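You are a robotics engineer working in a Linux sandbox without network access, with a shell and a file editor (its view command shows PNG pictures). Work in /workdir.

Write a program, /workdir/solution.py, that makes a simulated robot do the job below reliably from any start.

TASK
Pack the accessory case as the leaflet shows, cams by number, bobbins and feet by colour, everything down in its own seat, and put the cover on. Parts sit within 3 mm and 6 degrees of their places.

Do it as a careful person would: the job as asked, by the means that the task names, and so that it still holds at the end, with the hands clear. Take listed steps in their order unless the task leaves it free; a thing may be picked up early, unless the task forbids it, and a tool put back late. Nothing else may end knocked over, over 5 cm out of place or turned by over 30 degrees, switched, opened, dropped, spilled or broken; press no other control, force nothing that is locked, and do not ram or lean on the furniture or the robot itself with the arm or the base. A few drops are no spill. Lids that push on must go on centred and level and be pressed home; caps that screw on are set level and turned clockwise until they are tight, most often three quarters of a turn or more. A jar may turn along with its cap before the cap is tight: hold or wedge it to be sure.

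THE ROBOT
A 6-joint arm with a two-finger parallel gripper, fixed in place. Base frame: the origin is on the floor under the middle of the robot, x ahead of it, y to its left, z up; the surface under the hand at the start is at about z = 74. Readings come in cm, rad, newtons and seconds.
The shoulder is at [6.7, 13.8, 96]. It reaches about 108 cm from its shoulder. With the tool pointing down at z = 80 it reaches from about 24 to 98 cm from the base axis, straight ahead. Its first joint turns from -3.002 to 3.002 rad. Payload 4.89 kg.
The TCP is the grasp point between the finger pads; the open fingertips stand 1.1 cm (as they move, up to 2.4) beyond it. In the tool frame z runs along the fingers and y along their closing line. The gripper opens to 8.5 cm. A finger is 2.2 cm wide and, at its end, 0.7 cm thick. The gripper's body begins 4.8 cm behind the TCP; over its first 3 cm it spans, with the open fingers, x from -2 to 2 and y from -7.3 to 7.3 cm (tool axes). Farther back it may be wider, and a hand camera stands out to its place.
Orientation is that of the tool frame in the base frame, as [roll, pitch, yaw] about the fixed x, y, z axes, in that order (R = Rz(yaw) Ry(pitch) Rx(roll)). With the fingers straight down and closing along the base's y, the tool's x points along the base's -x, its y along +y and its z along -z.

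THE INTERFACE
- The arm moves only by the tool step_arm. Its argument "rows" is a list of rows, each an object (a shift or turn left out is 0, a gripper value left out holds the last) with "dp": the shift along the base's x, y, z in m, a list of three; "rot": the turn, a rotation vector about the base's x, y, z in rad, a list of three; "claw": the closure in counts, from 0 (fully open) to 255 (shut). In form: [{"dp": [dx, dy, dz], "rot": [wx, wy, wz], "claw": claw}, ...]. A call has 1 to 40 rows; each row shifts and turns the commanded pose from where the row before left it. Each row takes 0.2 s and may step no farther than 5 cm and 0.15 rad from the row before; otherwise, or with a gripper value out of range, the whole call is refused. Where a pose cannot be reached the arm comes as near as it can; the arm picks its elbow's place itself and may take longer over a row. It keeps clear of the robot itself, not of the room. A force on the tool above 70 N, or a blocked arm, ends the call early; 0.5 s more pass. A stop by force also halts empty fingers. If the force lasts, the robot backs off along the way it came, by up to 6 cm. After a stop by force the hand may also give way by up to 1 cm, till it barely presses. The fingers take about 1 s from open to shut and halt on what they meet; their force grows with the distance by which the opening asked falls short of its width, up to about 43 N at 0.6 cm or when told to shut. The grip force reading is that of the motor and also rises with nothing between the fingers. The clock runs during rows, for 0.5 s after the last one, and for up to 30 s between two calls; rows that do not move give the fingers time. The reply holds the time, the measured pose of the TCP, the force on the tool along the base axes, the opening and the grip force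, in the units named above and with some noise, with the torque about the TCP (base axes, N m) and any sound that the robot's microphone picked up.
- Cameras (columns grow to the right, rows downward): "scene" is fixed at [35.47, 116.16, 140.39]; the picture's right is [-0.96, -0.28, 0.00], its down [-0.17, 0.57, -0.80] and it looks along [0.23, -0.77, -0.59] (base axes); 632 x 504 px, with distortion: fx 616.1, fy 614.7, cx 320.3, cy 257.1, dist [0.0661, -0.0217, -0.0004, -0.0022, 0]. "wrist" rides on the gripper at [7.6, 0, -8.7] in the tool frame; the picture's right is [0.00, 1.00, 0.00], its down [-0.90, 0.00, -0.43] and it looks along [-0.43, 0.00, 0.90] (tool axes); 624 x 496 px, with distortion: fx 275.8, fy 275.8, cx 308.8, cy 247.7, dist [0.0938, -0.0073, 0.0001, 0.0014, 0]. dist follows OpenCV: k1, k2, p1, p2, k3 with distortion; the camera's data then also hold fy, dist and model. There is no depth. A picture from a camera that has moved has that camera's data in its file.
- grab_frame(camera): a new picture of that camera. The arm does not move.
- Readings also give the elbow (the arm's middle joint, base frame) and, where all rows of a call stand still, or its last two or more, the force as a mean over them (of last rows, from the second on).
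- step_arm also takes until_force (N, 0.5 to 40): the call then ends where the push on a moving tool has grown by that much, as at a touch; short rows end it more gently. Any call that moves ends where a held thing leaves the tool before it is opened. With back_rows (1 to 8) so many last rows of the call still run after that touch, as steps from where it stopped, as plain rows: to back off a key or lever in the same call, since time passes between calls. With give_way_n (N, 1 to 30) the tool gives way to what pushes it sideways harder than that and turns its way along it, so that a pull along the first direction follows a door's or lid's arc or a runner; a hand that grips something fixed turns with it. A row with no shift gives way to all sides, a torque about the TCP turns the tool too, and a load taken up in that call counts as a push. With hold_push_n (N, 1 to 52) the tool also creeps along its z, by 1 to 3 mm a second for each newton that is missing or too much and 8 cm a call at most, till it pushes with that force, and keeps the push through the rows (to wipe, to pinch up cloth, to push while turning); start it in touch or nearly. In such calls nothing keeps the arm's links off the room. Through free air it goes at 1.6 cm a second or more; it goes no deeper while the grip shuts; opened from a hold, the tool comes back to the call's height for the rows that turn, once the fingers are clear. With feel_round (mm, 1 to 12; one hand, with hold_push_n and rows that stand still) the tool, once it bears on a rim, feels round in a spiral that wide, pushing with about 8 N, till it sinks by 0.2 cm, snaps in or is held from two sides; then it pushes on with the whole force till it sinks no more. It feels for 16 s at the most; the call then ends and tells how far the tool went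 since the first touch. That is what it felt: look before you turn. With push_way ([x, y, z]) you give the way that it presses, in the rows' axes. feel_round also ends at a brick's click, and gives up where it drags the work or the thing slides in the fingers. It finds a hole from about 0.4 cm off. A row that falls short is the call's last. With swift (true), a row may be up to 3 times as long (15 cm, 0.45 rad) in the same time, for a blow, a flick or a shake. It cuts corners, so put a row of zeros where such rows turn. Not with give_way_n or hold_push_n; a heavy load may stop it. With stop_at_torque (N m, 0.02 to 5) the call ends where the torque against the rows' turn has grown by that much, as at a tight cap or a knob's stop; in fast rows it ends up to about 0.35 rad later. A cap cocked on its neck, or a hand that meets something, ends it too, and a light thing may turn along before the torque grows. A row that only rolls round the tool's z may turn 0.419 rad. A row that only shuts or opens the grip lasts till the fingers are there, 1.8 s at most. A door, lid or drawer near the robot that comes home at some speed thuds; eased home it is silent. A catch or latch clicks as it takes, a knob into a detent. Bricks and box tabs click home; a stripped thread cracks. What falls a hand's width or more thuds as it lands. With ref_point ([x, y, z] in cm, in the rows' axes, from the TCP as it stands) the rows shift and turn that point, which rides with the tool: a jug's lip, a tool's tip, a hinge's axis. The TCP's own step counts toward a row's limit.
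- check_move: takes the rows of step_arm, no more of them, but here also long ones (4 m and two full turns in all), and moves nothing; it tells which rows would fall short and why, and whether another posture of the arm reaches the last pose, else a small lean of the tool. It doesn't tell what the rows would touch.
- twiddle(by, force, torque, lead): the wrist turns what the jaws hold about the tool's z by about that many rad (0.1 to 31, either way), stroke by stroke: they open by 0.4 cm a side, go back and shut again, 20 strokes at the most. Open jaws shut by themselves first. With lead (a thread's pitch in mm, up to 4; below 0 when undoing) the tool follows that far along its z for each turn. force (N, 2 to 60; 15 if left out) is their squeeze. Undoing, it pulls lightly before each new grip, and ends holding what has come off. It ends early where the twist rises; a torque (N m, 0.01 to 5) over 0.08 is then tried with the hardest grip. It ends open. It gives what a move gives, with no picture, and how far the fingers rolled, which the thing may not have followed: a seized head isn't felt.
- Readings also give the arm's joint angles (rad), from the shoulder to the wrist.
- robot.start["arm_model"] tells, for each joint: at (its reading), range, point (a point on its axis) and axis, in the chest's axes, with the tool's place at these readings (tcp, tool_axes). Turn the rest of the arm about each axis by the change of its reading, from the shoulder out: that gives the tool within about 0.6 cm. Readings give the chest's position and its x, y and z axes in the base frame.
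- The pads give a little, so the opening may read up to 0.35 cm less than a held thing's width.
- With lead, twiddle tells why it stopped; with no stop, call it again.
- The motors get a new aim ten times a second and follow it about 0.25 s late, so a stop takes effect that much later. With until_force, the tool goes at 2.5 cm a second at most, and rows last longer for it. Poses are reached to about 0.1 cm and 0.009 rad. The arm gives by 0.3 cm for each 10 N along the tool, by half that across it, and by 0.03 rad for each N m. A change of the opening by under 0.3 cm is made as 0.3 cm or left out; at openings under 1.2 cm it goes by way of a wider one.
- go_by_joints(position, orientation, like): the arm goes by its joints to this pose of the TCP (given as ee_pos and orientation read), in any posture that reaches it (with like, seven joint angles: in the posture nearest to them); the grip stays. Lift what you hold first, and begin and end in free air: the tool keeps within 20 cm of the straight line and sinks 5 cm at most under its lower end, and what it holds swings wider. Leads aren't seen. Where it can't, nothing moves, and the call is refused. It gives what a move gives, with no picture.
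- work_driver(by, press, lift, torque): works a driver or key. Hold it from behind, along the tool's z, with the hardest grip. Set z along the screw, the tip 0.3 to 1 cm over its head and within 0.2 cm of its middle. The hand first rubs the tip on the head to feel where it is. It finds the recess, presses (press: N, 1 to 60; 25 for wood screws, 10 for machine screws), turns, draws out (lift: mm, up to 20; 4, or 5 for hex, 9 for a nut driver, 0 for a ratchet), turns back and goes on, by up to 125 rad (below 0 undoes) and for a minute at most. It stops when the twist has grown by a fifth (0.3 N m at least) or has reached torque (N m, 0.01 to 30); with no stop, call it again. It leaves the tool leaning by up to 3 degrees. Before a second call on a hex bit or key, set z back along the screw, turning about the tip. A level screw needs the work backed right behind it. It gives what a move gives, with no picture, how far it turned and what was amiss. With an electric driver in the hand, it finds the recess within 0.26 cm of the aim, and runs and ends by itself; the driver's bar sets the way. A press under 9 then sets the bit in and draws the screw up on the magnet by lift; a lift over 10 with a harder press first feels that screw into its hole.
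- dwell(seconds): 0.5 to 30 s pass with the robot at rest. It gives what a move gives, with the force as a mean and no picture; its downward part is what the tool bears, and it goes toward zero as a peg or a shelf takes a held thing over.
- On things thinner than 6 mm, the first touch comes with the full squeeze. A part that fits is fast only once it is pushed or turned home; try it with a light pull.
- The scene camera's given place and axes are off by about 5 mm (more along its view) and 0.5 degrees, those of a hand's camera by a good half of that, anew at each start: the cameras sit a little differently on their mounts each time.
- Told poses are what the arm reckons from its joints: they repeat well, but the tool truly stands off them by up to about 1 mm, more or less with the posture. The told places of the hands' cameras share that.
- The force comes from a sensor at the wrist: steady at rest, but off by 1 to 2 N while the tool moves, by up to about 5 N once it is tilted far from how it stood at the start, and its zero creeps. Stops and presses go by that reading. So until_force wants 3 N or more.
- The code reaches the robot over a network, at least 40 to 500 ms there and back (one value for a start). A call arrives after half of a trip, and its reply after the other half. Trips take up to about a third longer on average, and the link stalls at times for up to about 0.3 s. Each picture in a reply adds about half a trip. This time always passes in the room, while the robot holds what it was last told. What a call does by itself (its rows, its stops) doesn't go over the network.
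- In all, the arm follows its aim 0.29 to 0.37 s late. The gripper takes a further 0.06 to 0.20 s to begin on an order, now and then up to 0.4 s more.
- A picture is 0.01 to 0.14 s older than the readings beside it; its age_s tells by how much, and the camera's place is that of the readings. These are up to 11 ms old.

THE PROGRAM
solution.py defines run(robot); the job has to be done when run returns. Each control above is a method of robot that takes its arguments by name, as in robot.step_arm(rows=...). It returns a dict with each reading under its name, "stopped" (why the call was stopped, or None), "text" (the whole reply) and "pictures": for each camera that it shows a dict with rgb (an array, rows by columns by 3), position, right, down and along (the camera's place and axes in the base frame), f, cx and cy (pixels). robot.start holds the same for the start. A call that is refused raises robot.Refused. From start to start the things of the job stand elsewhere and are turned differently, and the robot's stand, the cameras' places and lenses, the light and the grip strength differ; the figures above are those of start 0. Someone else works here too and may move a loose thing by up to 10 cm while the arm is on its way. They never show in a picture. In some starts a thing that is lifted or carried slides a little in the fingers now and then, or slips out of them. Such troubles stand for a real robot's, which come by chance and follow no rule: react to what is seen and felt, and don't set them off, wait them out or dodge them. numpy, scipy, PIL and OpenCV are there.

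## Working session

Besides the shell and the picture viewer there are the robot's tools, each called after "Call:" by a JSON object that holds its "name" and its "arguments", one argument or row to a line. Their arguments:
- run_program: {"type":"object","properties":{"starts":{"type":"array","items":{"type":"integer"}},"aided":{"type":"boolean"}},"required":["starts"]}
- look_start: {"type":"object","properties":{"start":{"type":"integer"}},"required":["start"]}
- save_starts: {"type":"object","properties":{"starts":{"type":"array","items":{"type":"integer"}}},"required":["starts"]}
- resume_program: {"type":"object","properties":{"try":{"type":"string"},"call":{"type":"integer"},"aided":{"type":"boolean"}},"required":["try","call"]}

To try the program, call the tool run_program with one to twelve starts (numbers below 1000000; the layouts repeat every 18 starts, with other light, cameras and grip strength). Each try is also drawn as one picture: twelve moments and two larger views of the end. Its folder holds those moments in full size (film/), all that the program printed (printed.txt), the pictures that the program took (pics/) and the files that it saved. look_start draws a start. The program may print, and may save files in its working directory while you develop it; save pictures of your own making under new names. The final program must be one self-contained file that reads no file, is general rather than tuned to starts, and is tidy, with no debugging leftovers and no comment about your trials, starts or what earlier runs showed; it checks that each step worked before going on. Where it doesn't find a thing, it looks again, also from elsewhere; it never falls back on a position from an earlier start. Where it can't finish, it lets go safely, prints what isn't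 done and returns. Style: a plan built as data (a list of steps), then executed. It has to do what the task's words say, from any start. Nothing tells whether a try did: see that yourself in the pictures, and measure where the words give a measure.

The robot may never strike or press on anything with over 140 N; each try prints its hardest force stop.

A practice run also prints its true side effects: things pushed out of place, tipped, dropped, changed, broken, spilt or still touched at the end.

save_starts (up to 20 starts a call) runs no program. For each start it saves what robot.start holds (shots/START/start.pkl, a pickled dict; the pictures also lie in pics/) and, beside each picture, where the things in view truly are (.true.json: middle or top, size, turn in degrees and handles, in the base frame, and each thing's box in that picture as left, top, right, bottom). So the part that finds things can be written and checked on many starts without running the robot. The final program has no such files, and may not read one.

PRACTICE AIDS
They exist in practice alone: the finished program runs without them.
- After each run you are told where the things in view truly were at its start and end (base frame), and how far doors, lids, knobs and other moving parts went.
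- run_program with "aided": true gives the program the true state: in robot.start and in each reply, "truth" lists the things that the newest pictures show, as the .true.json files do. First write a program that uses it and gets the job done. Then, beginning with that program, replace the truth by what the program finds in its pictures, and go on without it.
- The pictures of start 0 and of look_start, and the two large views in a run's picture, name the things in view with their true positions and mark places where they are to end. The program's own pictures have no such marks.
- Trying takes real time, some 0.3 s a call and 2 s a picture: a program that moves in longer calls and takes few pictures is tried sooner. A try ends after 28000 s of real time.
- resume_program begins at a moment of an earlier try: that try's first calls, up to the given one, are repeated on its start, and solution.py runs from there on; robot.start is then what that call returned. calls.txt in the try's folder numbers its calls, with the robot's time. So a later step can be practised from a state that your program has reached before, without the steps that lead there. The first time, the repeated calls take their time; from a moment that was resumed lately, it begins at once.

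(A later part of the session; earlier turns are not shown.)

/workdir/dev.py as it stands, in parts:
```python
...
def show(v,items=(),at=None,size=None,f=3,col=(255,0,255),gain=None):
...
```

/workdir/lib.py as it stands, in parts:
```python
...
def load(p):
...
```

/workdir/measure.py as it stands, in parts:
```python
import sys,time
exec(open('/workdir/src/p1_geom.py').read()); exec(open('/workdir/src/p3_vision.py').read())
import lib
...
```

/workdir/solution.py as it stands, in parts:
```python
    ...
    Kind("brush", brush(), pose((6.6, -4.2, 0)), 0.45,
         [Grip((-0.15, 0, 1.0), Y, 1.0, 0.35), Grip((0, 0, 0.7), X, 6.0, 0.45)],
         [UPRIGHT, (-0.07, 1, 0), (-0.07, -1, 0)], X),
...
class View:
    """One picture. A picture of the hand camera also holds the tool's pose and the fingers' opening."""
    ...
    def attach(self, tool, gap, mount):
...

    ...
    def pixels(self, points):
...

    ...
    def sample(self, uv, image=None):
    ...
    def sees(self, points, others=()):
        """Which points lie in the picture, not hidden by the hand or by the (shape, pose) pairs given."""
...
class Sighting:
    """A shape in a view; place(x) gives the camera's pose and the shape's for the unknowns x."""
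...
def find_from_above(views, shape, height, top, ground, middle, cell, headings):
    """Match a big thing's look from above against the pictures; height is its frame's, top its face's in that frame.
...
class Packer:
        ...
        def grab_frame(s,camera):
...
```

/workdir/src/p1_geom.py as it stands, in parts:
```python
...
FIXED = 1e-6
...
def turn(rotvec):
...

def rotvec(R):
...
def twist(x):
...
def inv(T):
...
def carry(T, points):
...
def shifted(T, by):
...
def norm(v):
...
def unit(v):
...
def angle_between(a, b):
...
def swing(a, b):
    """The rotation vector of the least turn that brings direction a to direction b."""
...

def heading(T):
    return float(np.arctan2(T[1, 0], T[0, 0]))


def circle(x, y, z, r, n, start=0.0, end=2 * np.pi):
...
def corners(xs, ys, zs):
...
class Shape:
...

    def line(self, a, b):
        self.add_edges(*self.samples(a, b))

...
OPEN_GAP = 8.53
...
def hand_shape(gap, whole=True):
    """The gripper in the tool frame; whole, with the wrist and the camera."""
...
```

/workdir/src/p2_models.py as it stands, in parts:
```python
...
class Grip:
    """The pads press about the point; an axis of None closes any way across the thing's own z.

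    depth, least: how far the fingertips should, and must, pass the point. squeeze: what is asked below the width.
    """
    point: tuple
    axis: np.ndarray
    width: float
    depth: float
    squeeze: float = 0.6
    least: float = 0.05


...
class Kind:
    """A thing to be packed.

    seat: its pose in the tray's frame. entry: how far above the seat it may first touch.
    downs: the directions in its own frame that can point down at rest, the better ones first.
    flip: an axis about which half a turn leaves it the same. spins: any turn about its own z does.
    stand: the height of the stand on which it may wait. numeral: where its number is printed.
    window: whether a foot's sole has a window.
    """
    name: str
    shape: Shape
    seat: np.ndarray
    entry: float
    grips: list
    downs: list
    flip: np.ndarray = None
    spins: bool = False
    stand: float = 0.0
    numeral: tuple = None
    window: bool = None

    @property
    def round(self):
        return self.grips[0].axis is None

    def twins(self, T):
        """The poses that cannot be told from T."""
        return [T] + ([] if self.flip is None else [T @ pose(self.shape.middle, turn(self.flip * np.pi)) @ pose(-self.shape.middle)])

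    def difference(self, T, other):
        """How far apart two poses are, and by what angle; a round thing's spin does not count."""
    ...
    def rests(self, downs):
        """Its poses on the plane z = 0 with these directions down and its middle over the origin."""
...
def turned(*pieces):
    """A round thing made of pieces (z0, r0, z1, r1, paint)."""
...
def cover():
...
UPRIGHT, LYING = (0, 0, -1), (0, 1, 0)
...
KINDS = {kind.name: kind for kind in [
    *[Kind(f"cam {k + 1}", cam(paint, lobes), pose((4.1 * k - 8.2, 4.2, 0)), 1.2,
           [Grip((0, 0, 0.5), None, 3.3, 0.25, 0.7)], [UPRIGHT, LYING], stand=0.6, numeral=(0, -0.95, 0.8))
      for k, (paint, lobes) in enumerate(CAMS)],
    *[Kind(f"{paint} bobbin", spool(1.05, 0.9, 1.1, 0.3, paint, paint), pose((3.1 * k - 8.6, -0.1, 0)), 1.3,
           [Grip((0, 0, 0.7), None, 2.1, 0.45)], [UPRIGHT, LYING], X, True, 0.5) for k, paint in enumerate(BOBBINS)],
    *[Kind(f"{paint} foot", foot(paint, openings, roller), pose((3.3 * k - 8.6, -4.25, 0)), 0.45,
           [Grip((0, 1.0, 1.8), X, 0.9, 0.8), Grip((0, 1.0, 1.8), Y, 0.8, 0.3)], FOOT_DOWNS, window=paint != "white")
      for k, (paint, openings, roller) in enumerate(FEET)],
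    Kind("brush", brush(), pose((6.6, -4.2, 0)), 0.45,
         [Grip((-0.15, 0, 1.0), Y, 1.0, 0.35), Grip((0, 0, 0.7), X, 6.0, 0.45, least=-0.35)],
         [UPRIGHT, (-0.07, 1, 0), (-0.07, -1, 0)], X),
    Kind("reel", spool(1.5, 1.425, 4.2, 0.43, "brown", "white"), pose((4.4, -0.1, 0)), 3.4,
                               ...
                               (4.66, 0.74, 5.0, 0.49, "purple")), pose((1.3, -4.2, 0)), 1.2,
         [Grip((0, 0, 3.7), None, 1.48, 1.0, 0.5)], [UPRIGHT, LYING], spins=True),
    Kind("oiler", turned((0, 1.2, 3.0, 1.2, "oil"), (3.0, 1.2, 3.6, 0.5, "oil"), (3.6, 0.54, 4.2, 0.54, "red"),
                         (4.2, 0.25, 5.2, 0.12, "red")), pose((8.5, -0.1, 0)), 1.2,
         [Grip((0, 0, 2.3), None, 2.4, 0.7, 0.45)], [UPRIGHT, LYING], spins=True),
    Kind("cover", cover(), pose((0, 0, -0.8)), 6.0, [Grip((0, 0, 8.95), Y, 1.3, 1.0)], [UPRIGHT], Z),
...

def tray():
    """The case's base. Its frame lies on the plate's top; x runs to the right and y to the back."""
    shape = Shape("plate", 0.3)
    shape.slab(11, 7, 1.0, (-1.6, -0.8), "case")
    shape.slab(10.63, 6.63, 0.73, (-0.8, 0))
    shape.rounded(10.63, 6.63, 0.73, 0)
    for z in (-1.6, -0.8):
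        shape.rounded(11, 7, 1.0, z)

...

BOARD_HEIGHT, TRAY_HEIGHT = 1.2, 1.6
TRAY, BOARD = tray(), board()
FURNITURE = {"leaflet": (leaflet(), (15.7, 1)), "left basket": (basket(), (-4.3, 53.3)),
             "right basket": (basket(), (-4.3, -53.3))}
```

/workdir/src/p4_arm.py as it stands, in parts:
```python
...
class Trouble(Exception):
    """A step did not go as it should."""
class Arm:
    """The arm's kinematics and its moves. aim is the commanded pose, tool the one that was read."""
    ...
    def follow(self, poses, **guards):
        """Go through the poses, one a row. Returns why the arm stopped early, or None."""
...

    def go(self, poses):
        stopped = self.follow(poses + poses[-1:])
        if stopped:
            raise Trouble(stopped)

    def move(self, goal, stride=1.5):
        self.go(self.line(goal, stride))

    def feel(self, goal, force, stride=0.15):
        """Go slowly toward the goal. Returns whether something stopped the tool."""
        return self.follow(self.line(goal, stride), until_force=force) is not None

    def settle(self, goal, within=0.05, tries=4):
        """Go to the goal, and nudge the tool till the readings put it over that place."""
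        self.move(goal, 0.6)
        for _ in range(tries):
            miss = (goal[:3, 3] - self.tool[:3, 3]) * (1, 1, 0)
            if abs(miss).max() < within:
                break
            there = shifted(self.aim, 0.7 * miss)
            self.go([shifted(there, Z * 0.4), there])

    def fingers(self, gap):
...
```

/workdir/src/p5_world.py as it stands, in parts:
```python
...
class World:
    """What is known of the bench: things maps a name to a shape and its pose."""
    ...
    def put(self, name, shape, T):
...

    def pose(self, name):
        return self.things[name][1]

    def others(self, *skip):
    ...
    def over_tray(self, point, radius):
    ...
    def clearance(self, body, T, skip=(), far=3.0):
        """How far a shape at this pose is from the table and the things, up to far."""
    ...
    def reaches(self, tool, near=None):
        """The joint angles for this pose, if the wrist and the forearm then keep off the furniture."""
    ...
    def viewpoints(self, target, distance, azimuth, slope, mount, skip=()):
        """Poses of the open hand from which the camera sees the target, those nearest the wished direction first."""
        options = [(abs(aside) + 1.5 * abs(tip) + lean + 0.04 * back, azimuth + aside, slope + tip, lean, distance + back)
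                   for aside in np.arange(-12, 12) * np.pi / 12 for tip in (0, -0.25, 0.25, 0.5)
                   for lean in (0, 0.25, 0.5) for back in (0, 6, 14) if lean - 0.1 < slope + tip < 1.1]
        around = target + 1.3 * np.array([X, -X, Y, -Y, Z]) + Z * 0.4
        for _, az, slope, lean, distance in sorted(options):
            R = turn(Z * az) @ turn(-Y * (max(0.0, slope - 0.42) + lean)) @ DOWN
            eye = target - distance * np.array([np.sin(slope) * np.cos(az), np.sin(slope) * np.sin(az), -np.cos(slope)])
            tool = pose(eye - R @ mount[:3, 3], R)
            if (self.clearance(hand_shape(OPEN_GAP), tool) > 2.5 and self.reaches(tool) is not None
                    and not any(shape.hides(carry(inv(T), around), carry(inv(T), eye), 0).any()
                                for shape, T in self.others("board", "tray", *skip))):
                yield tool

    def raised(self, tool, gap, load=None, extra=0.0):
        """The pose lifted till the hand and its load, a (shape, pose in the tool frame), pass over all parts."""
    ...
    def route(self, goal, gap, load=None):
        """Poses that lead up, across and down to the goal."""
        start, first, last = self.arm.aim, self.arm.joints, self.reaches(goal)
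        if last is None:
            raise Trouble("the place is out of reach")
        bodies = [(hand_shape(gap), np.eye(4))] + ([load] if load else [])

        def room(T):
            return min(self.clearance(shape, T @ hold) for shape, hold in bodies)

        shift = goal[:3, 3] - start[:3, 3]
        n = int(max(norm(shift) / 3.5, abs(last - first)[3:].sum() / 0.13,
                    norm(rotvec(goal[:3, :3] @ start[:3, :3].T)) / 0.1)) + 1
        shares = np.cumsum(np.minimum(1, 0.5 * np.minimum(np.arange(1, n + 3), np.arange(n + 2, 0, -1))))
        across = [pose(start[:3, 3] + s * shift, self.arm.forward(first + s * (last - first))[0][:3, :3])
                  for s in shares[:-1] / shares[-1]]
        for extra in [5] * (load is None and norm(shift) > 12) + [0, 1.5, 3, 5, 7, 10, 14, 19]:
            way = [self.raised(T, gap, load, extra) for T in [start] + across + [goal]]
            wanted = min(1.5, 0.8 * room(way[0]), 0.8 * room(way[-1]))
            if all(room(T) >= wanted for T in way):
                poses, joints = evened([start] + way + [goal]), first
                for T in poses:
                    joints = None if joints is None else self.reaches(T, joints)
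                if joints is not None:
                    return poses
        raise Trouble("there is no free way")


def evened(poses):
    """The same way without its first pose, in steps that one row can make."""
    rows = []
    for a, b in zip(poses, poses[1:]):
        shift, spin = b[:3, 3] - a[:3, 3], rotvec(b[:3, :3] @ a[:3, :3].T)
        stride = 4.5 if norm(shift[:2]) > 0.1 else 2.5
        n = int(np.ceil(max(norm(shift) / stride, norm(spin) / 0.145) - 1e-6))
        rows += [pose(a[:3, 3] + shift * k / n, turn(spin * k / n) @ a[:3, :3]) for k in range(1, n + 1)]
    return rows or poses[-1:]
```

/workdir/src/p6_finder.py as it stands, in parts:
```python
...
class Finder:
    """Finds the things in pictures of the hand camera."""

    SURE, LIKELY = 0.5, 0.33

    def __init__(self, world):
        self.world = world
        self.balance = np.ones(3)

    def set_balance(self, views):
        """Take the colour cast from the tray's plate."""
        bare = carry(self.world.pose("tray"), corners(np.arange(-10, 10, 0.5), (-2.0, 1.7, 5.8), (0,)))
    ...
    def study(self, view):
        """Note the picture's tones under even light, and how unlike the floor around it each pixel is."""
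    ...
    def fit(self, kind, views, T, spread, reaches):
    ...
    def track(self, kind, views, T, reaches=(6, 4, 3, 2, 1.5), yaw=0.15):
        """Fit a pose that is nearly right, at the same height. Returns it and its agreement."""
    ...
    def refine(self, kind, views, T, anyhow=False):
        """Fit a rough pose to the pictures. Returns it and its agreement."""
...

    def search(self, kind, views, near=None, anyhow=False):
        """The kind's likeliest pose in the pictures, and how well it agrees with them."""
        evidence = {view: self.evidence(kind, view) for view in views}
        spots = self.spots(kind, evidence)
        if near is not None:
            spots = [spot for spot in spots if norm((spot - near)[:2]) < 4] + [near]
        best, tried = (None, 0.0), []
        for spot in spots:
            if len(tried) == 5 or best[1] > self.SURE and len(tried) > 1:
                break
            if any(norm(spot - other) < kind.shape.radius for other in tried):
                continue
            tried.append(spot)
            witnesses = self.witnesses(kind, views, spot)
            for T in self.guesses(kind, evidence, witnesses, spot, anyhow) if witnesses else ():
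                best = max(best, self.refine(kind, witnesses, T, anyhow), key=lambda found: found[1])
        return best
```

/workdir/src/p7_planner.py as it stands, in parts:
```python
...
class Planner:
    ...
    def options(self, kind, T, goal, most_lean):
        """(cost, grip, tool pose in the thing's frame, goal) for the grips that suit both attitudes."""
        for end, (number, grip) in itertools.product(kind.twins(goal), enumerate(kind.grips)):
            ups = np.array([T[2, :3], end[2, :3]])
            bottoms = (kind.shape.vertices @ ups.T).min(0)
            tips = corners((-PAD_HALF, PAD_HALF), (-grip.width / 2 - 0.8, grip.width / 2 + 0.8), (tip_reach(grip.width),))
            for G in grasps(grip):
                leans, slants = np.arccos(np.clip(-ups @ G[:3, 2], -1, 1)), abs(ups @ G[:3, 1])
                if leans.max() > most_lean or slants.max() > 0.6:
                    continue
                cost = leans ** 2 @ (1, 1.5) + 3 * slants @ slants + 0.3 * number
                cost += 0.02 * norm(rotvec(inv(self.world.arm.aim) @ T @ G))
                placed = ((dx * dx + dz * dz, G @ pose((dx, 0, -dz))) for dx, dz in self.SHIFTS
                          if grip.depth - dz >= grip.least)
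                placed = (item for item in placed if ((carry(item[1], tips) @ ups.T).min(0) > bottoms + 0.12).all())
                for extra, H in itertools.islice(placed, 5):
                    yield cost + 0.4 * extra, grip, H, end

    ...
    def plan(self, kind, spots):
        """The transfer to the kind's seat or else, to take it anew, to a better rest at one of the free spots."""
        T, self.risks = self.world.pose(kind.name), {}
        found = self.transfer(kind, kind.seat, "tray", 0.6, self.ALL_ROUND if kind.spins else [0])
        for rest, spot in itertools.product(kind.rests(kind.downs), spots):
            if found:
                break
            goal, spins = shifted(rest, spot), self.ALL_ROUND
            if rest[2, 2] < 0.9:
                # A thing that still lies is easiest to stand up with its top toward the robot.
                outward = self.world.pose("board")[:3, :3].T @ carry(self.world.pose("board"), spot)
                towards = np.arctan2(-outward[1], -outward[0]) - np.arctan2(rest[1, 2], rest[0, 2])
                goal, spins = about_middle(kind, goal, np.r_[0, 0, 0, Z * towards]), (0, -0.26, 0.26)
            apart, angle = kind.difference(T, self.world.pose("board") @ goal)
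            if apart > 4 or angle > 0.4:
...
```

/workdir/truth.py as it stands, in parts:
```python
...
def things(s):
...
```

```bash
cd /workdir && python - <<'EOF'
p='src/p2_models.py'; s=open(p).read()
s=s.replace("    window: whether a foot's sole has a window.\n","    window: whether a foot's sole has a window. rocks: the tilt from which it rights itself.\n")
s=s.replace("    window: bool = None\n","    window: bool = None\n    rocks: float = 0.0\n")
s=s.replace('window=paint != "white")','window=paint != "white", rocks=0.26)')
s=s.replace("[UPRIGHT, (-0.07, 1, 0), (-0.07, -1, 0)], X),","[UPRIGHT, (-0.07, 1, 0), (-0.07, -1, 0)], X, rocks=0.45),")
s=s.replace("6.0, 0.45, least=-0.35)","6.0, 0.45)").replace("    least: float = 0.05\n","").replace("depth, least: how far the fingertips should, and must, pass the point.","depth: how far the fingertips should pass the point.")
s=s.replace("[Grip((0, 0, 3.7), None, 1.48, 1.0, 0.5)]","[Grip((0, 0, 3.7), None, 1.48, 0.8, 0.5), Grip((0, 0, 1.8), None, 1.4, 0.5, 0.5)]")
s=s.replace("[Grip((0, 0, 2.3), None, 2.4, 0.7, 0.45)]","[Grip((0, 0, 2.3), None, 2.4, 0.7, 0.45), Grip((0, 0, 1.3), None, 2.4, 0.7, 0.45)]")
open(p,'w').write(s)
p='src/p7_planner.py'; s=open(p).read()
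s=s.replace("for dx, dz in self.SHIFTS\n                          if grip.depth - dz >= grip.least)","for dx, dz in self.SHIFTS if dz < grip.depth)")
s=s.replace('''        for rest, spot in itertools.product(kind.rests(kind.downs), spots):
            if found:
                break
            goal, spins = shifted(rest, spot), self.ALL_ROUND
            if rest[2, 2] < 0.9:''','''        nearly = turn(unit(swing(-Z, -T[2, :3])) * kind.rocks * (abs(T[2, 2]) < 0.5)) @ -Z
        for rest, spot in itertools.product(kind.rests([nearly] + kind.downs[1:]), spots):
            if found:
                break
            goal, spins = shifted(rest, spot), self.ALL_ROUND
            if rest[2, 2] < 0.5:''')
open(p,'w').write(s)
p='src/p5_world.py'; s=open(p).read()
s=s.replace('''            if (self.clearance(hand_shape(OPEN_GAP), tool) > 2.5 and self.reaches(tool) is not None
''','''            if (np.allclose(self.raised(tool, OPEN_GAP), tool) and self.clearance(hand_shape(OPEN_GAP), tool) > 2.5
                    and self.reaches(tool) is not None
''')
open(p,'w').write(s)
p='src/p4_arm.py'; s=open(p).read()
old=s[s.index("    def feel(self"):s.index("    def settle(self")]
new='''    def feel(self, goal, force, fastest=0.5):
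        """Go straight toward the goal, slowing as it nears. Returns whether something stopped the tool."""
        start, poses = self.aim, []
        way = left = max(norm(goal[:3, 3] - start[:3, 3]), 4 * norm(rotvec(inv(start) @ goal)), 0.01)
        while left > 0:
            left = max(0, left - np.clip(0.3 * left, 0.12, fastest))
            poses.append(between(goal, start, left / way))
        return self.follow(poses, until_force=force) is not None

'''
s=s.replace(old,new)
old=s[s.index("    def line(self"):s.index("    def go(self")]
s=s.replace(old,'')
s=s.replace('''        self.go(self.line(goal, stride))
''','''        self.go(line(self.aim, goal, stride))
''')
open(p,'w').write(s)
p='src/p1_geom.py'; s=open(p).read()
s=s.replace('''def heading(T):''','''def between(a, b, share):
    spin = rotvec(b[:3, :3] @ a[:3, :3].T)
    return pose(a[:3, 3] + share * (b[:3, 3] - a[:3, 3]), turn(share * spin) @ a[:3, :3])


def line(a, b, stride):
    """The poses on the straight way from a to b, in steps that one row can make."""
    n = int(np.ceil(max(norm(b[:3, 3] - a[:3, 3]) / stride, norm(rotvec(inv(a) @ b)) / 0.145) - 1e-6))
    return [between(a, b, k / n) for k in range(1, n)] + [b]


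def heading(T):''')
open(p,'w').write(s)
p='src/p5_world.py'; s=open(p).read()
s=s[:s.index("\n\ndef evened")]
s=s.replace('''                poses, joints = evened([start] + way + [goal]), first
''','''                legs = [(a, b) for a, b in zip([start] + way, way + [goal]) if not np.allclose(a, b)]
                poses = [T for a, b in legs for T in line(a, b, 2.5 if norm((b - a)[:2, 3]) < 0.1 else 4.5)] or [goal]
                joints = first
''')
open(p,'w').write(s)
EOF
cat > src/p8_packer.py <<'EOF'


# ------------------------------------------------------------------------------ looking and finding

class Scout:
    """Moves the camera about and keeps the world up to date. doubts maps a thing to be found anew to a hint."""

    SURVEYS = [(0.0, 0.3, [(-13, -28), (-13, 0), (-13, 28), (8, 30), (8, 0), (8, -30)]),
               (0.7, 0.45, [(10, -30), (14, -10), (8, 12), (5, 34), (-10, 36), (-24, 20), (-10, 8), (-24, -5), (-12, -28)])]

    def __init__(self, robot):
        self.robot, self.arm = robot, Arm(robot)
        self.world = World(self.arm)
        self.finder = Finder(self.world)
        self.told_mount = self.mount = inv(self.arm.tool) @ View(robot.start["pictures"]["wrist"]).camera
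        self.overview, self.doubts, self.load = [], {}, None

    def look(self):
        view = View(self.robot.grab_frame(camera="wrist")["pictures"]["wrist"])
        view.attach(view.camera @ inv(self.told_mount), self.arm.gap, self.mount)
        return view

    def travel(self, goal):
        self.arm.go(self.world.route(goal, self.arm.gap, self.load))

    def look_at(self, target, distance, directions, skip=()):
        """Pictures of a place from about these (azimuth, slope) directions, as far as the arm gets there."""
        views = []
        for azimuth, slope in directions:
            for tool in itertools.islice(self.world.viewpoints(target, distance, azimuth, slope, self.mount, skip), 12):
                if all(norm((tool @ self.mount - view.camera)[:3, 3]) > 0.3 * distance for view in views):
                    try:
                        self.travel(tool)
                    except Trouble:
                        continue
                    if self.arm.gap < OPEN_GAP - 0.5:
                        self.arm.fingers(OPEN_GAP)
                    views.append(self.look())
                    break
        return views

    def survey(self, azimuth, slope, spots):
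        board = self.world.pose("board")
        return [view for spot in spots
                for view in self.look_at(carry(board, (*spot, 0)), 32, [(heading(board) + azimuth, slope)])]

    def furnish(self, board):
        self.world.put("board", BOARD, board)
        for name, (shape, at) in FURNITURE.items():
            self.world.put(name, shape, board @ pose((*at, -BOARD_HEIGHT)))

    def fit_flat(self, shape, T, views, reaches, others=(), spread=1.0):
        """Fit a big thing that stands level. Returns its pose, the share of its edges found, and their number."""
        sightings = [Sighting(view, shape, lambda x, view=view: (view.camera, T @ twist(x)), others) for view in views]
        x, share, count = fit_edges(sightings, [spread, spread, FIXED, FIXED, FIXED, 0.1 * spread], reaches)
        return T @ twist(x), share, count

    def spot_tray(self):
        """Find the tray roughly, in the fixed camera's picture or else with the hand camera swung round."""
        views, home = [View(self.robot.start["pictures"]["scene"])], self.arm.aim
        for swing_by in (0.0, 0.5, 1.0, -0.5, None):
            score, tray = find_from_above(views, TRAY, TABLE + BOARD_HEIGHT + TRAY_HEIGHT, 0, "mat", home[:3, 3], 0.5,
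                                          np.arange(0, 2 * np.pi, 0.1))
            if score > 0.5:
                self.world.put("tray", TRAY, tray)
                self.furnish(tray @ pose((0, 5.5, -TRAY_HEIGHT), turn(Z * np.pi / 2)))
                return
            if swing_by is not None:
                self.arm.move(pose(R=turn(Z * swing_by)) @ home, 3)
                views = [self.look()]
        raise Trouble("the tray is not to be seen")

    def find_board(self, views):
        tray, board = self.world.pose("tray"), self.world.pose("board")
        height = tray[2, 3] - TRAY_HEIGHT
        _, rough = find_from_above(views, BOARD, height, 0, "wood", tray[:3, 3], 1.0,
                                   heading(board) + np.arange(-0.3, 0.31, 0.03))
        fits = [self.fit_flat(BOARD, shifted(T, Z * (height - T[2, 3])), views, (14, 10, 6, 4, 3, 2),
                              self.world.others("board", *FURNITURE)) for T in (board, rough) if T is not None]
        self.furnish(max(fits, key=lambda fit: fit[1])[0])

    def find_cover(self, views):
        """Returns whether the pictures show the cover on the board."""
        shape, board = KINDS["cover"].shape, self.world.pose("board")
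        screens = [self.world.things[name] for name in FURNITURE]
        _, rough = find_from_above(views, shape, board[2, 3], 6.6, "mat", board[:3, 3], 0.5,
                                   np.arange(0, np.pi, 0.05), screens)
        starts = [rough] + [self.world.pose("cover")] * ("cover" in self.world.things) if rough is not None else []
        fits = [self.fit_flat(shape, shifted(T, Z * (board[2, 3] - T[2, 3])), views, (14, 10, 6, 4, 3, 2), screens)
                for T in starts]
        T, share, _ = max(fits, key=lambda fit: fit[1], default=(None, 0, 0))
        if share > 0.4:
            self.world.put("cover", shape, T)
        return share > 0.4

    def calibrate(self):
        """Look at the tray from all round, to find its exact place and the camera's true place on the hand."""
        for tilt in (0.0, 0.3):
            tray = self.world.pose("tray")
            views = self.look_at(tray[:3, 3], 24, [(heading(tray) + azimuth + tilt, slope) for azimuth, slope in
                                                   ((0.1, 0.3), (0.8, 0.7), (1.57, 0.15), (2.3, 0.7), (3.1, 0.3))])
            _, tray = find_from_above(views, TRAY, tray[2, 3], 0, "mat", tray[:3, 3], 0.4,
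                                      heading(tray) + np.arange(-0.6, 0.61, 0.03))
            if len(views) > 2 and tray is not None:
                sightings = [Sighting(view, TRAY, lambda x, view=view: (view.camera @ twist(x[6:]), tray @ twist(x)),
                                      self.world.others("board", "tray")) for view in views]
                x, share, _ = fit_edges(sightings, [1, 1, 0.5, FIXED, FIXED, 0.1] + [0.4] * 3 + [0.01] * 3,
                                        (12, 8, 6, 4, 3, 2, 2, 1.5))
                if share > 0.45:
                    self.mount = self.mount @ twist(x[6:])
                    self.world.put("tray", TRAY, tray @ twist(x))
                    return views
        raise Trouble("the tray's seats are not to be made out")

    def find_case(self):
        """Find the tray, the board and the cover."""
        self.spot_tray()
        views = self.survey(*self.SURVEYS[0])
        self.find_board(views)
        if not self.find_cover(views):
            self.doubts["cover"] = None
            self.seek(KINDS["cover"])
        close = self.calibrate()
        self.overview = views + close
        for view in self.overview:
            view.attach(view.tool, view.gap, self.mount)
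        self.find_board(views)
        self.find_cover(self.overview)
        self.finder.set_balance(close)

    def find_parts(self):
        """Find the parts in the overview, the most distinct ones first; look closer where that leaves a doubt."""
        for name in SEARCH_ORDER:
            kind = KINDS[name]
            T, score = self.finder.search(kind, self.overview)
            if score > Finder.LIKELY:
                self.world.put(name, kind.shape, T)
            if score < Finder.SURE:
                self.doubts[name] = carry(T, kind.shape.middle) if score > Finder.LIKELY else None
        for name in list(self.doubts):
            try:
                self.seek(KINDS[name])
            except Trouble as trouble:
                print(f"{name}: {trouble}")

    def inspect(self, kind, point):
        """Look closely at a place from two sides. Returns whether the thing is there."""
        outward = np.arctan2(point[1], point[0])
        views = self.look_at(point, 22, [(outward - 0.9, 0.5), (outward + 0.9, 0.5)], (kind.name,))
        T, score = self.finder.search(kind, views, point)
        if score < Finder.SURE + 0.1 and len(views) > 1:
            T, score = max((T, score), self.finder.search(kind, views, point, True), key=lambda found: found[1])
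        if score > Finder.FAIR:
            self.world.put(kind.name, kind.shape, T)
        return score > Finder.FAIR

    def outlooks(self, hint):
        """Sets of new pictures: about the hint, then of the whole bench."""
        if hint is not None:
            outward = np.arctan2(hint[1], hint[0])
            yield self.look_at(hint, 32, [(outward + 1.2, 0.25), (outward - 1.2, 0.25)])
        for survey in self.SURVEYS:
            yield self.survey(*survey)

    def seek(self, kind):
        """Find a thing that is in doubt."""
        hint = self.doubts[kind.name]
        if kind.name == "cover":
            found = any(self.find_cover(views) for views in self.outlooks(None))
        else:
            found = hint is not None and self.inspect(kind, hint) or any(
                self.inspect(kind, point) for views in self.outlooks(hint) for point in self.finder.leads(kind, views))
        if not found:
            raise Trouble("it is not to be found")
        del self.doubts[kind.name]

    def follow_tray(self, views, held=()):
        """Fit the tray anew, since it is loose; what is packed goes with it."""
        old = self.world.pose("tray")
        T, share, count = self.fit_flat(TRAY, old, views, (6, 4, 3, 2, 1.5),
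                                        self.world.others("board", "tray") + list(held), 0.3)
        if share < 0.4 or count < 100:
            raise Trouble("the tray is not where it was")
        self.world.move_tray(T)

    def free_spots(self, kind):
        """A few bare places on the board, in its frame, that are easy to reach and not far from the thing."""
        board, spots = self.world.pose("board"), []
        probe = turned((0.3, 4.5, 6, 4.5, None))
        disc = np.vstack([circle(0, 0, 0, r, 16) for r in (0.7, 1.8, 3.0)])
        thing = self.world.pose(kind.name)[:3, 3] if self.load is None else self.arm.tool[:3, 3]

        def effort(spot):
            point = carry(board, spot)
            return 0.25 * norm(point - thing) + abs(norm(point[:2]) - 68)

        for spot in sorted(corners(np.arange(-11, 10, 2), np.arange(-35, 36, 2), (0,)), key=effort):
            T = board @ pose(spot)
            if (all(norm(spot - other) > 9 for other in spots) and self.world.clearance(probe, T, (kind.name,), 0.2) > 0
                    and self.finder.is_bare(self.overview, carry(T, disc))):
                spots.append(spot)
                if len(spots) == 3:
                    break
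        return spots


# ------------------------------------------------------------------------------------- the packer

class Packer(Scout):
    """Does the steps of the plan. load is the (shape, pose in the tool frame) of what the fingers hold."""

    TRIES = 8
    OFFSETS = np.vstack([np.zeros((2, 3)), circle(0, 0, 0, 0.1, 6)[[0, 3, 1, 4, 2, 5]], circle(0, 0, 0, 0.2, 5)])

    def __init__(self, robot):
        super().__init__(robot)
        self.planner = Planner(self.world)

    def rise(self):
        self.arm.move(self.world.raised(self.arm.aim, self.arm.gap, self.load), 1.5)

    def in_seat(self, kind):
        apart, angle = kind.difference(self.world.pose(kind.name), self.world.pose("tray") @ kind.seat)
        return apart < 0.27 and angle < 0.09

    def pick(self, kind, transfer):
        """Take a thing; a picture before and after the fingers close tells that it is there and how it is held."""
        T, hold, grip = self.world.pose(kind.name), transfer.hold, transfer.grip
        self.arm.fingers(transfer.opening)
        self.travel(self.world.raised(T @ inv(hold), transfer.opening))
        seen, score = self.finder.track(kind, [self.look()], T)
        apart, angle = kind.difference(seen, T)
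        if score < Finder.LIKELY or apart > 0.6 or angle > 0.25:
            raise Trouble("it is not where it was")
        T, tool = seen, seen @ inv(hold)
        self.world.put(kind.name, kind.shape, T)
        self.arm.move(shifted(tool, Z * (self.arm.aim - tool)[2, 3]))
        self.arm.feel(tool, 6)
        if self.arm.tool[2, 3] - tool[2, 3] > 0.3:
            raise Trouble("the hand met something on its way down")
        self.arm.fingers(grip.width - grip.squeeze)
        view = self.look()
        seen, score = self.finder.track(kind, [view], gripped(kind, view.tool, T, hold), (4, 3, 2, 1.5), FIXED)
        if score < Finder.LIKELY or abs(self.arm.gap - grip.width + 0.15) > 0.4:
            self.arm.fingers(transfer.opening)
            raise Trouble("the fingers did not get it")
        self.load = (kind.shape, inv(view.tool) @ seen)
        self.world.drop(kind.name)
        self.arm.feel(shifted(self.arm.aim, Z * 1.0), 12)

    def follow_load(self, kind, grip, view):
        """Check in a picture that the thing is still held, and note how it has slid."""
        hold = self.load[1]
        pivot, down = carry(hold, grip.point), -view.tool[2, :3]

        def slid(x):
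            return pose(pivot + x[0] * X + x[1] * Y + x[2] * down, turn(Y * x[3])) @ shifted(hold, -pivot)

        sighting = Sighting(view, kind.shape, lambda x: (view.camera, view.tool @ slid(x)))
        fits = [fit_edges([sighting], [0.03, 0.03, 0.4, 0.15], (4, 3, 2, 1.5), (0, 0, drop, tilt))
                for drop, tilt in ((0, 0), (0.4, 0), (0.8, 0), (0.2, 0.2), (0.2, -0.2))]
        x, share, _ = max(fits, key=lambda fit: fit[1] - 0.05 * norm(fit[0]))
        if share < 0.35:
            raise Trouble("it has slipped in the fingers")
        if abs(x[2]) > 0.1 or abs(x[3]) > 0.06:
            self.load = (kind.shape, slid(x))

    def release(self, grip):
        self.arm.fingers(grip.width + Planner.RELEASE)
        self.load = None
        self.arm.feel(shifted(self.arm.aim, Z * 1.5), 12)
        self.rise()

    def insert(self, kind, transfer):
        """Lower the held thing into its seat by touch; where it stands on the rim, lift it and aim anew."""
        for offset in self.OFFSETS:
            view = self.look()
            self.follow_load(kind, transfer.grip, view)
            self.follow_tray([view], [(kind.shape, view.tool @ self.load[1])])
            goal = self.world.pose("tray") @ transfer.goal
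            tool = shifted(goal @ inv(self.load[1]), offset)
            above = shifted(tool, Z * (kind.entry + 0.35))
            self.arm.move(shifted(tool, Z * max(kind.entry + 0.35, (self.arm.aim - tool)[2, 3])))
            if not self.arm.feel(above, 6):
                self.arm.settle(above)
                self.arm.feel(shifted(self.arm.aim, -Z * (kind.entry + 0.6)), 7, 0.15)
                if self.arm.tool[2, 3] - tool[2, 3] < 0.2:
                    return goal
            self.arm.move(shifted(self.arm.aim, Z * max(0.5, (above - self.arm.aim)[2, 3] + 0.3)), 0.4)
        raise Trouble("it does not go into its seat")

    def place(self, kind, transfer):
        goal = self.world.pose(transfer.onto) @ transfer.goal
        self.travel(self.world.raised(goal @ inv(self.load[1]), self.arm.gap, self.load))
        if transfer.onto == "tray":
            goal = self.insert(kind, transfer)
        else:
            self.follow_load(kind, transfer.grip, self.look())
            self.arm.feel(shifted(goal @ inv(self.load[1]), -Z * 0.3), 4)
        self.world.put(kind.name, kind.shape, goal)
        self.doubts[kind.name] = carry(goal, kind.shape.middle)
        self.release(transfer.grip)
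        if transfer.onto == "tray":
            view = self.look()
            self.follow_tray([view])
            seen, score = self.finder.track(kind, [view], self.world.pose(kind.name), (4, 3, 2, 1.5))
            if score > Finder.LIKELY:
                self.world.put(kind.name, kind.shape, seen)
                if self.in_seat(kind):
                    del self.doubts[kind.name]

    def let_go(self, kind):
        """After a trouble: set down what may still be held, take the hand up, and doubt where the thing is."""
        known = kind.name in self.world.things
        self.doubts[kind.name] = carry(self.world.pose(kind.name), kind.shape.middle) if known else None
        if self.load is not None:
            board = self.world.pose("board")
            self.doubts[kind.name] = np.r_[self.arm.tool[:2, 3], board[2, 3] + 1]
            self.load = None
            self.arm.fingers(self.arm.gap + 1)
        self.rise()

    def pack(self, name):
        """Bring one thing to its seat, in as many goes as it takes."""
        kind = KINDS[name]
        for _ in range(self.TRIES):
            if name in self.doubts:
                self.seek(kind)
            if self.in_seat(kind):
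                return
            try:
                transfer = self.planner.plan(kind, self.free_spots(kind))
                self.pick(kind, transfer)
                self.place(kind, transfer)
            except Trouble as trouble:
                print(f"{name}: {trouble}")
                self.let_go(kind)
        raise Trouble("it would not go to its seat")


def gripped(kind, tool, T, hold):
    """The pose that a thing at T takes when the pads have centred it and turned its faces to theirs."""
    relative = inv(tool) @ T
    middle = carry(relative, kind.shape.middle)
    middle[1] = carry(hold, kind.shape.middle)[1]
    R = turn(Y * rotvec(relative[:3, :3] @ hold[:3, :3].T)[1]) @ hold[:3, :3]
    return tool @ pose(middle - R @ kind.shape.middle, R)
EOF
python - <<'EOF'
p='/workdir/src/p6_finder.py'; s=open(p).read()
s=s.replace("SURE, LIKELY = 0.5, 0.33","SURE, FAIR, LIKELY = 0.5, 0.42, 0.33")
old=s[s.index("    def search(self"):]
new='''    def findings(self, kind, views, near, anyhow):
        """The best pose and its agreement at each of the likeliest places, or at those near a point."""
        evidence = {view: self.evidence(kind, view) for view in views}
        spots, tried = self.spots(kind, evidence), []
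        if near is not None:
            spots = [spot for spot in spots if norm((spot - near)[:2]) < 4] + [near]
        for spot in spots:
            if len(tried) < 5 and all(norm(spot - other) > kind.shape.radius for other in tried):
                tried.append(spot)
                witnesses = self.witnesses(kind, views, spot)
                guesses = self.guesses(kind, evidence, witnesses, spot, anyhow) if witnesses else []
                if guesses:
                    yield max((self.refine(kind, witnesses, T, anyhow) for T in guesses), key=lambda found: found[1])

    def search(self, kind, views, near=None, anyhow=False):
        """The kind's likeliest pose in the pictures, and how well it agrees with them."""
        best = (None, 0.0)
        for number, found in enumerate(self.findings(kind, views, near, anyhow)):
            best = max(best, found, key=lambda found: found[1])
            if best[1] > self.SURE and number > 0:
                break
        return best

    def leads(self, kind, views):
        """The places that are worth a closer look, the best first."""
        found = sorted(self.findings(kind, views, None, False), key=lambda found: -found[1])
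        return [carry(T, kind.shape.middle) for T, score in found[:3] if score > 0.2]

    def is_bare(self, views, points):
        """Whether the picture that shows some points of the floor best shows nothing but floor there."""
        views = [view for view in views if view.sees(points, self.world.others("board")).all()]
        if not views:
            return False
        view = min(views, key=lambda view: norm(points[0] - view.camera[:3, 3]))
        self.study(view)
        return (view.sample(view.pixels(points), view.unusual) > 0.5).sum() < 2
'''
s=s.replace(old,new); open(p,'w').write(s)
p='/workdir/src/p5_world.py'; s=open(p).read()
s=s.replace('''    def pose(self, name):''','''    def move_tray(self, T):
        """Give the tray a new pose; what lies on it goes along."""
        change = T @ inv(self.pose("tray"))
        for name in [name for name, (_, P) in self.things.items() if name in KINDS and self.over_tray(P[:3, 3], 0)]:
            self.put(name, KINDS[name].shape, change @ self.pose(name))
        self.put("tray", TRAY, T)

    def pose(self, name):''')
open(p,'w').write(s)
p='/workdir/src/p2_models.py'; s=open(p).read()
s=s.replace("BOARD_HEIGHT, TRAY_HEIGHT = 1.2, 1.6","TABLE, BOARD_HEIGHT, TRAY_HEIGHT = 74.0, 1.2, 1.6")
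s=s.replace('''def tray():''','''PARTS = [name for name in KINDS if name != "cover"]
SEARCH_ORDER = ["reel", "oiler", "needle tube", "brush", *PARTS[:9], "brass foot", "white foot", "grey foot"]


def tray():''').replace("]}\n\n\nPARTS","]}\nPARTS")
open(p,'w').write(s)
EOF
cat > /workdir/tail_log.py <<'EOF'


# DEV
import pickle, time, traceback
np.set_printoptions(precision=2, suppress=True, linewidth=200)
LOG = []
class Spy:
    def __init__(s, robot):
        s.r = robot; s.start = robot.start; s.Refused = robot.Refused; s.n = 0; s.pics = 0
    def __getattr__(s, name):
        f = getattr(s.r, name)
        def g(**kw):
            r = f(**kw); s.n += 1
            if name == 'grab_frame': s.pics += 1
            elif VERBOSE > 1 or r.get('stopped') and 'until_force' not in kw or 'sound' in r and r['sound']:
                print('      call', s.n, len(kw.get('rows', ())), {k: v for k, v in kw.items() if k != 'rows'}, 't%.0f' % r['time'], np.array(r['ee_pos']), 'F', np.array(r['contact_force']), 'M', np.array(r['wrist_torque']), 'gap', r['finger_gap'], r['gripper_force'], r['stopped'], r.get('sound', ''))
            return r
        return g
def trace(cls, name, show):
    f = getattr(cls, name)
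    def g(self, *a, **k):
        t = time.process_time(); r = f(self, *a, **k); m = show(self, a, r)
        if m: print('   ', name, m, '[%d %.1fs]' % (SPY.n, time.process_time() - t))
        return r
    setattr(cls, name, g)
def ps(k, T): return '%s yaw %.1f tilt %.0f' % (carry(T, k.shape.middle), np.degrees(heading(T)), np.degrees(np.arccos(np.clip(T[2, 2], -1, 1))))
_look = Scout.look
def look(self):
    v = _look(self)
    LOG.append(dict(n=SPY.n, tool=v.tool, gap=v.gap, mount=self.mount, load=None if self.load is None else self.load[1], things={k: T for k, (_, T) in self.world.things.items()}, balance=self.finder.balance))
    return v
Scout.look = look
trace(Finder, 'search', lambda s, a, r: '%s %.2f %s %s' % (a[0].name, r[1], '' if r[0] is None else ps(a[0], r[0]), 'anyhow' if len(a) > 3 else ''))
trace(Finder, 'track', lambda s, a, r: '%s %.2f moved %s %.1f' % (a[0].name, r[1], (r[0] - a[2])[:2, 3], np.degrees(rotvec(inv(a[2]) @ r[0])[2])))
trace(Scout, 'fit_flat', lambda s, a, r: '%.2f n%d moved %s %.2f' % (r[1], r[2], (r[0] - a[1])[:2, 3], np.degrees(rotvec(inv(a[1]) @ r[0])[2])))
trace(Planner, 'plan', lambda s, a, r: '%s onto %s open %.2f grip %s lean %.0f/%.0f' % (a[0].name, r.onto, r.opening, carry(r.hold, r.grip.point), *[np.degrees(angle_between((P @ inv(r.hold))[:3, 2], -Z)) for P in (s.world.pose(a[0].name), s.world.pose(r.onto) @ r.goal)]))
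trace(Arm, 'feel', lambda s, a, r: r and 'stop %.2f short, F %s M %s' % ((s.tool - a[0])[2, 3], np.array(s.reading['contact_force']), np.array(s.reading['wrist_torque'])))
trace(Arm, 'settle', lambda s, a, r: 'miss %s' % ((s.tool - a[0])[:3, 3]))
trace(Arm, 'fingers', lambda s, a, r: s.reading['gripper_force'] > 3 and 'asked %.2f gap %.2f force %.0f F %s' % (a[0], s.gap, s.reading['gripper_force'], np.array(s.reading['contact_force'])))
_fit = fit_edges
def fit_edges(sightings, spread, reaches, x=None):
    r = _fit(sightings, spread, reaches, x)
    if len(spread) == 4 and (not any(x) or r[1] > FIRST[0] + .03):
        if not any(x): FIRST[0] = r[1]
        print('    hold', r[0], '%.2f n%d' % r[1:])
    if len(spread) == 12: print('    calibration', r[0], '%.2f' % r[1])
    return r
FIRST = [0]
def spied(robot, job):
    global SPY
    SPY = Spy(robot)
    try: job(SPY)
    except Exception: traceback.print_exc(); print(traceback.format_exc())
    finally:
        pickle.dump(LOG, open('log.pkl', 'wb')); print('calls', SPY.n, 'pics', SPY.pics, 'cpu %.0f' % time.process_time())
EOF
cat > /workdir/tail_a.py <<'EOF'
VERBOSE = 1
def job(robot):
    p = Packer(robot); p.find_case(); p.find_parts()
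    for n in PARTS:
        print(n, 't%.0f' % p.arm.reading['time'])
        try: p.pack(n)
        except Trouble as e: print('FAILED', n, e)
def run(robot): spied(robot, job)
EOF
cd /workdir && cat src/p*.py tail_log.py tail_a.py > solution.py && python -c "import solution" && python t_plan.py 6 8 4 1 7 10
```

```text
layout 6
    brush         tray  lean 15/15 room 0.40/0.20 open +1.40 yaw -144/  90 [-0.    0.    2.33] 0.2s
    needle tube   board lean 15/15 room 0.27/0.26 open +1.40 yaw  179/  28 [-0.    0.    2.18] 1.5s
    needle tube   board lean 45/45 room 0.17/1.60 open +1.40 yaw -152/-150 [0.6  0.   2.03] 0.2s
    cover         tray  lean 30/30 room 0.70/2.00 open +1.40 yaw  -90/ -90 [0.   0.   1.38] 0.3s
layout 8
    brush         board lean 60/ 5 room 0.26/0.48 open +1.40 yaw  -19/ -14 [-0.9   0.    1.57] 0.1s
    brush         tray  lean 26/ 0 room 0.46/0.13 open +1.40 yaw  165/   0 [0.   0.   1.72] 0.1s
layout 4
    grey foot     tray  lean 15/15 room 0.41/0.27 open +1.40 yaw -136/   0 [0.   0.   1.58] 0.1s
    oiler         board lean 15/15 room 0.23/0.17 open +1.00 yaw -178/  30 [-0.3   0.    1.65] 2.0s
    oiler         board lean 60/30 room 0.19/0.75 open +1.40 yaw   30/  30 [-0.3  -0.    1.65] 0.2s
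layout 1
    grey foot     board lean 54/30 room 0.17/0.63 open +1.40 yaw  -58/ -60 [-0.9   0.    2.08] 0.0s
    grey foot     tray  lean 15/ 0 room 0.60/0.55 open +1.40 yaw -150/   0 [0.   0.   1.58] 0.0s
    brush         tray  lean  0/ 0 room 0.70/0.13 open +1.40 yaw  177/-180 [0.   0.   1.72] 0.3s
layout 7
    grey foot     board lean 49/30 room 0.29/0.63 open +1.40 yaw -169/-165 [0.9  0.   2.33] 0.0s
    grey foot     tray  lean 15/ 0 room 0.70/0.55 open +1.40 yaw -165/   0 [0.   0.   1.58] 0.0s
    cover         tray  lean 15/15 room 0.70/2.13 open +1.40 yaw  -90/ -90 [0.   0.   1.38] 0.1s
layout 10
    grey foot     board lean  6/ 6 room 0.29/0.29 open +1.40 yaw -163/-170 [-0.3   0.    2.23] 0.1s
    grey foot     board lean 54/30 room 0.21/0.57 open +1.40 yaw -170/-165 [0.9  0.   2.08] 0.0s
    grey foot     tray  lean 15/ 0 room 0.70/0.55 open +1.40 yaw  105/-180 [0.   0.   1.58] 0.0s
    reel          tray  lean 15/15 room 0.73/0.69 open +1.40 yaw  178/ 180 [-0.   -0.    1.51] 1.3s
    cover         tray  lean 15/15 room 0.70/2.14 open +1.40 yaw   90/  90 [0.   0.   1.38] 0.1s
```

Call:
{"name": "run_program", "arguments": {
  "starts": [5]
}}

```text
start 5: the program ran to its end; ended at 0 s after 0 calls; force stops 0; side effects: none; picture: runs/010_start5/film.png
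truly, at the start (base frame, cm): stitch cam middle [71.0, 15.5, 76.2], turned -90.0 degrees; stitch cam middle [64.5, 22.5, 76.2], turned -90.0 degrees; stitch cam middle [64.5, 8.5, 76.2], turned -90.0 degrees; stitch cam middle [58.0, 15.5, 76.2], turned -90.0 degrees; stitch cam middle [71.0, 22.5, 76.2], turned -90.0 degrees; wound bobbin middle [58.0, 8.5, 76.2], turned -90.0 degrees; wound bobbin middle [58.0, 22.5, 76.2], turned -90.0 degrees; wound bobbin middle [71.0, 8.5, 76.2], turned -90.0 degrees; wound bobbin middle [64.5, 15.5, 76.2], turned -90.0 degrees; zigzag foot middle [51.6, 53.9, 75.2], turned -70.0 degrees; roller foot middle [56.2, 69.4, 76.4], turned 89.0 degrees; glide foot middle [50.1, 34.6, 75.2], turned 41.0 degrees; waxed thread reel middle [78.7, 25.6, 77.3], turned 113.0 degrees; oiler middle [82.3, 7.1, 77.8], turned 159.0 degrees; needle tube middle [83.0, 12.5, 77.7], turned -154.0 degrees; race brush middle [57.5, 59.2, 75.9], turned 24.0 degrees
truly, at the end (base frame, cm): stitch cam middle [71.0, 15.5, 76.2], turned -90.0 degrees; stitch cam middle [64.5, 22.5, 76.2], turned -90.0 degrees; stitch cam middle [64.5, 8.5, 76.2], turned -90.0 degrees; stitch cam middle [58.0, 15.5, 76.2], turned -90.0 degrees; stitch cam middle [71.0, 22.5, 76.2], turned -90.0 degrees; wound bobbin middle [58.0, 8.5, 76.2], turned -90.0 degrees; wound bobbin middle [58.0, 22.5, 76.2], turned -90.0 degrees; wound bobbin middle [71.0, 8.5, 76.2], turned -90.0 degrees; wound bobbin middle [64.5, 15.5, 76.2], turned -90.0 degrees; zigzag foot middle [51.6, 53.9, 75.2], turned -70.0 degrees; roller foot middle [56.2, 69.4, 76.4], turned 89.0 degrees; glide foot middle [50.1, 34.6, 75.2], turned 41.0 degrees; waxed thread reel middle [78.7, 25.6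, 77.3], turned 113.0 degrees; oiler middle [82.3, 7.1, 77.8], turned 159.0 degrees; needle tube middle [83.0, 12.5, 77.7], turned -154.0 degrees; race brush middle [57.5, 59.2, 75.9], turned 24.0 degrees
Traceback (most recent call last):
  File "solution.py", line 1779, in spied
    try: job(SPY)
         ~~~^^^^^
  File "solution.py", line 1785, in job
    p = Packer(robot); p.find_case(); p.find_parts()
                       ~~~~~~~~~~~^^
  File "solution.py", line 1498, in find_case
    views = self.survey(*self.SURVEYS[0])
  File "solution.py", line 1425, in survey
    for view in self.look_at(carry(board, (*spot, 0)), 32, [(heading(board) + azimuth, slope)])]
                ~~~~~~~~~~~~^^^^^^^^^^^^^^^^^^^^^^^^^^^^^^^^^^^^^^^^^^^^^^^^^^^^^^^^^^^^^^^^^^^
  File "solution.py", line 1413, in look_at
    self.travel(tool)
    ~~~~~~~~~~~^^^^^^
  File "solution.py", line 1404, in travel
    self.arm.go(self.world.route(goal, self.arm.gap, self.load))
                ~~~~~~~~~~~~~~~~^^^^^^^^^^^^^^^^^^^^^^^^^^^^^^^
  File "solution.py", line 951, in route
    for extra in [5] * (load is None and norm(shift) > 12) + [0, 1.5, 3, 5, 7, 10, 14, 19]:
                 ~~~~^~~~~~~~~~~~~~~~~~~~~~~~~~~~~~~~~~~~~
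TypeError: can't multiply sequence by non-int of type 'numpy.bool'
Traceback (most recent call last):
  File "solution.py", line 1779, in spied
    try: job(SPY)
         ~~~^^^^^
  File "solution.py", line 1785, in job
    p = Packer(robot); p.find_case(); p.find_parts()
                       ~~~~~~~~~~~^^
  File "solution.py", line 1498, in find_case
    views = self.survey(*self.SURVEYS[0])
  File "solution.py", line 1425, in survey
    for view in self.look_at(carry(board, (*spot, 0)), 32, [(heading(board) + azimuth, slope)])]
                ~~~~~~~~~~~~^^^^^^^^^^^^^^^^^^^^^^^^^^^^^^^^^^^^^^^^^^^^^^^^^^^^^^^^^^^^^^^^^^^
  File "solution.py", line 1413, in look_at
    self.travel(tool)
    ~~~~~~~~~~~^^^^^^
  File "solution.py", line 1404, in travel
    self.arm.go(self.world.route(goal, self.arm.gap, self.load))
                ~~~~~~~~~~~~~~~~^^^^^^^^^^^^^^^^^^^^^^^^^^^^^^^
  File "solution.py", line 951, in route
    for extra in [5] * (load is None and norm(shift) > 12) + [0, 1.5, 3, 5, 7, 10, 14, 19]:
                 ~~~~^~~~~~~~~~~~~~~~~~~~~~~~~~~~~~~~~~~~~
TypeError: can't multiply sequence by non-int of type 'numpy.bool'

calls 0 pics 0 cpu 1
```

```bash
cd /workdir && python - <<'EOF'
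p='src/p5_world.py'; s=open(p).read()
s=s.replace("        for extra in [5] * (load is None and norm(shift) > 12) + [0, 1.5, 3, 5, 7, 10, 14, 19]:","        preferred = 5 if load is None and norm(shift) > 12 else 0\n        for extra in sorted((0, 1.5, 3, 5, 7, 10, 14, 19), key=lambda extra: extra != preferred):")
open(p,'w').write(s)
p='tail_log.py'; s=open(p).read()
s=s.replace("traceback.print_exc(); ","")
open(p,'w').write(s)
EOF
cat > mk <<'EOF'
#!/bin/bash
cd /workdir && cat src/p*.py "$@" > solution.py && python -c "import solution" && (python -m pyflakes solution.py 2>/dev/null | head)
EOF
chmod +x mk; ./mk tail_log.py tail_a.py
```

```text
(no output)
```

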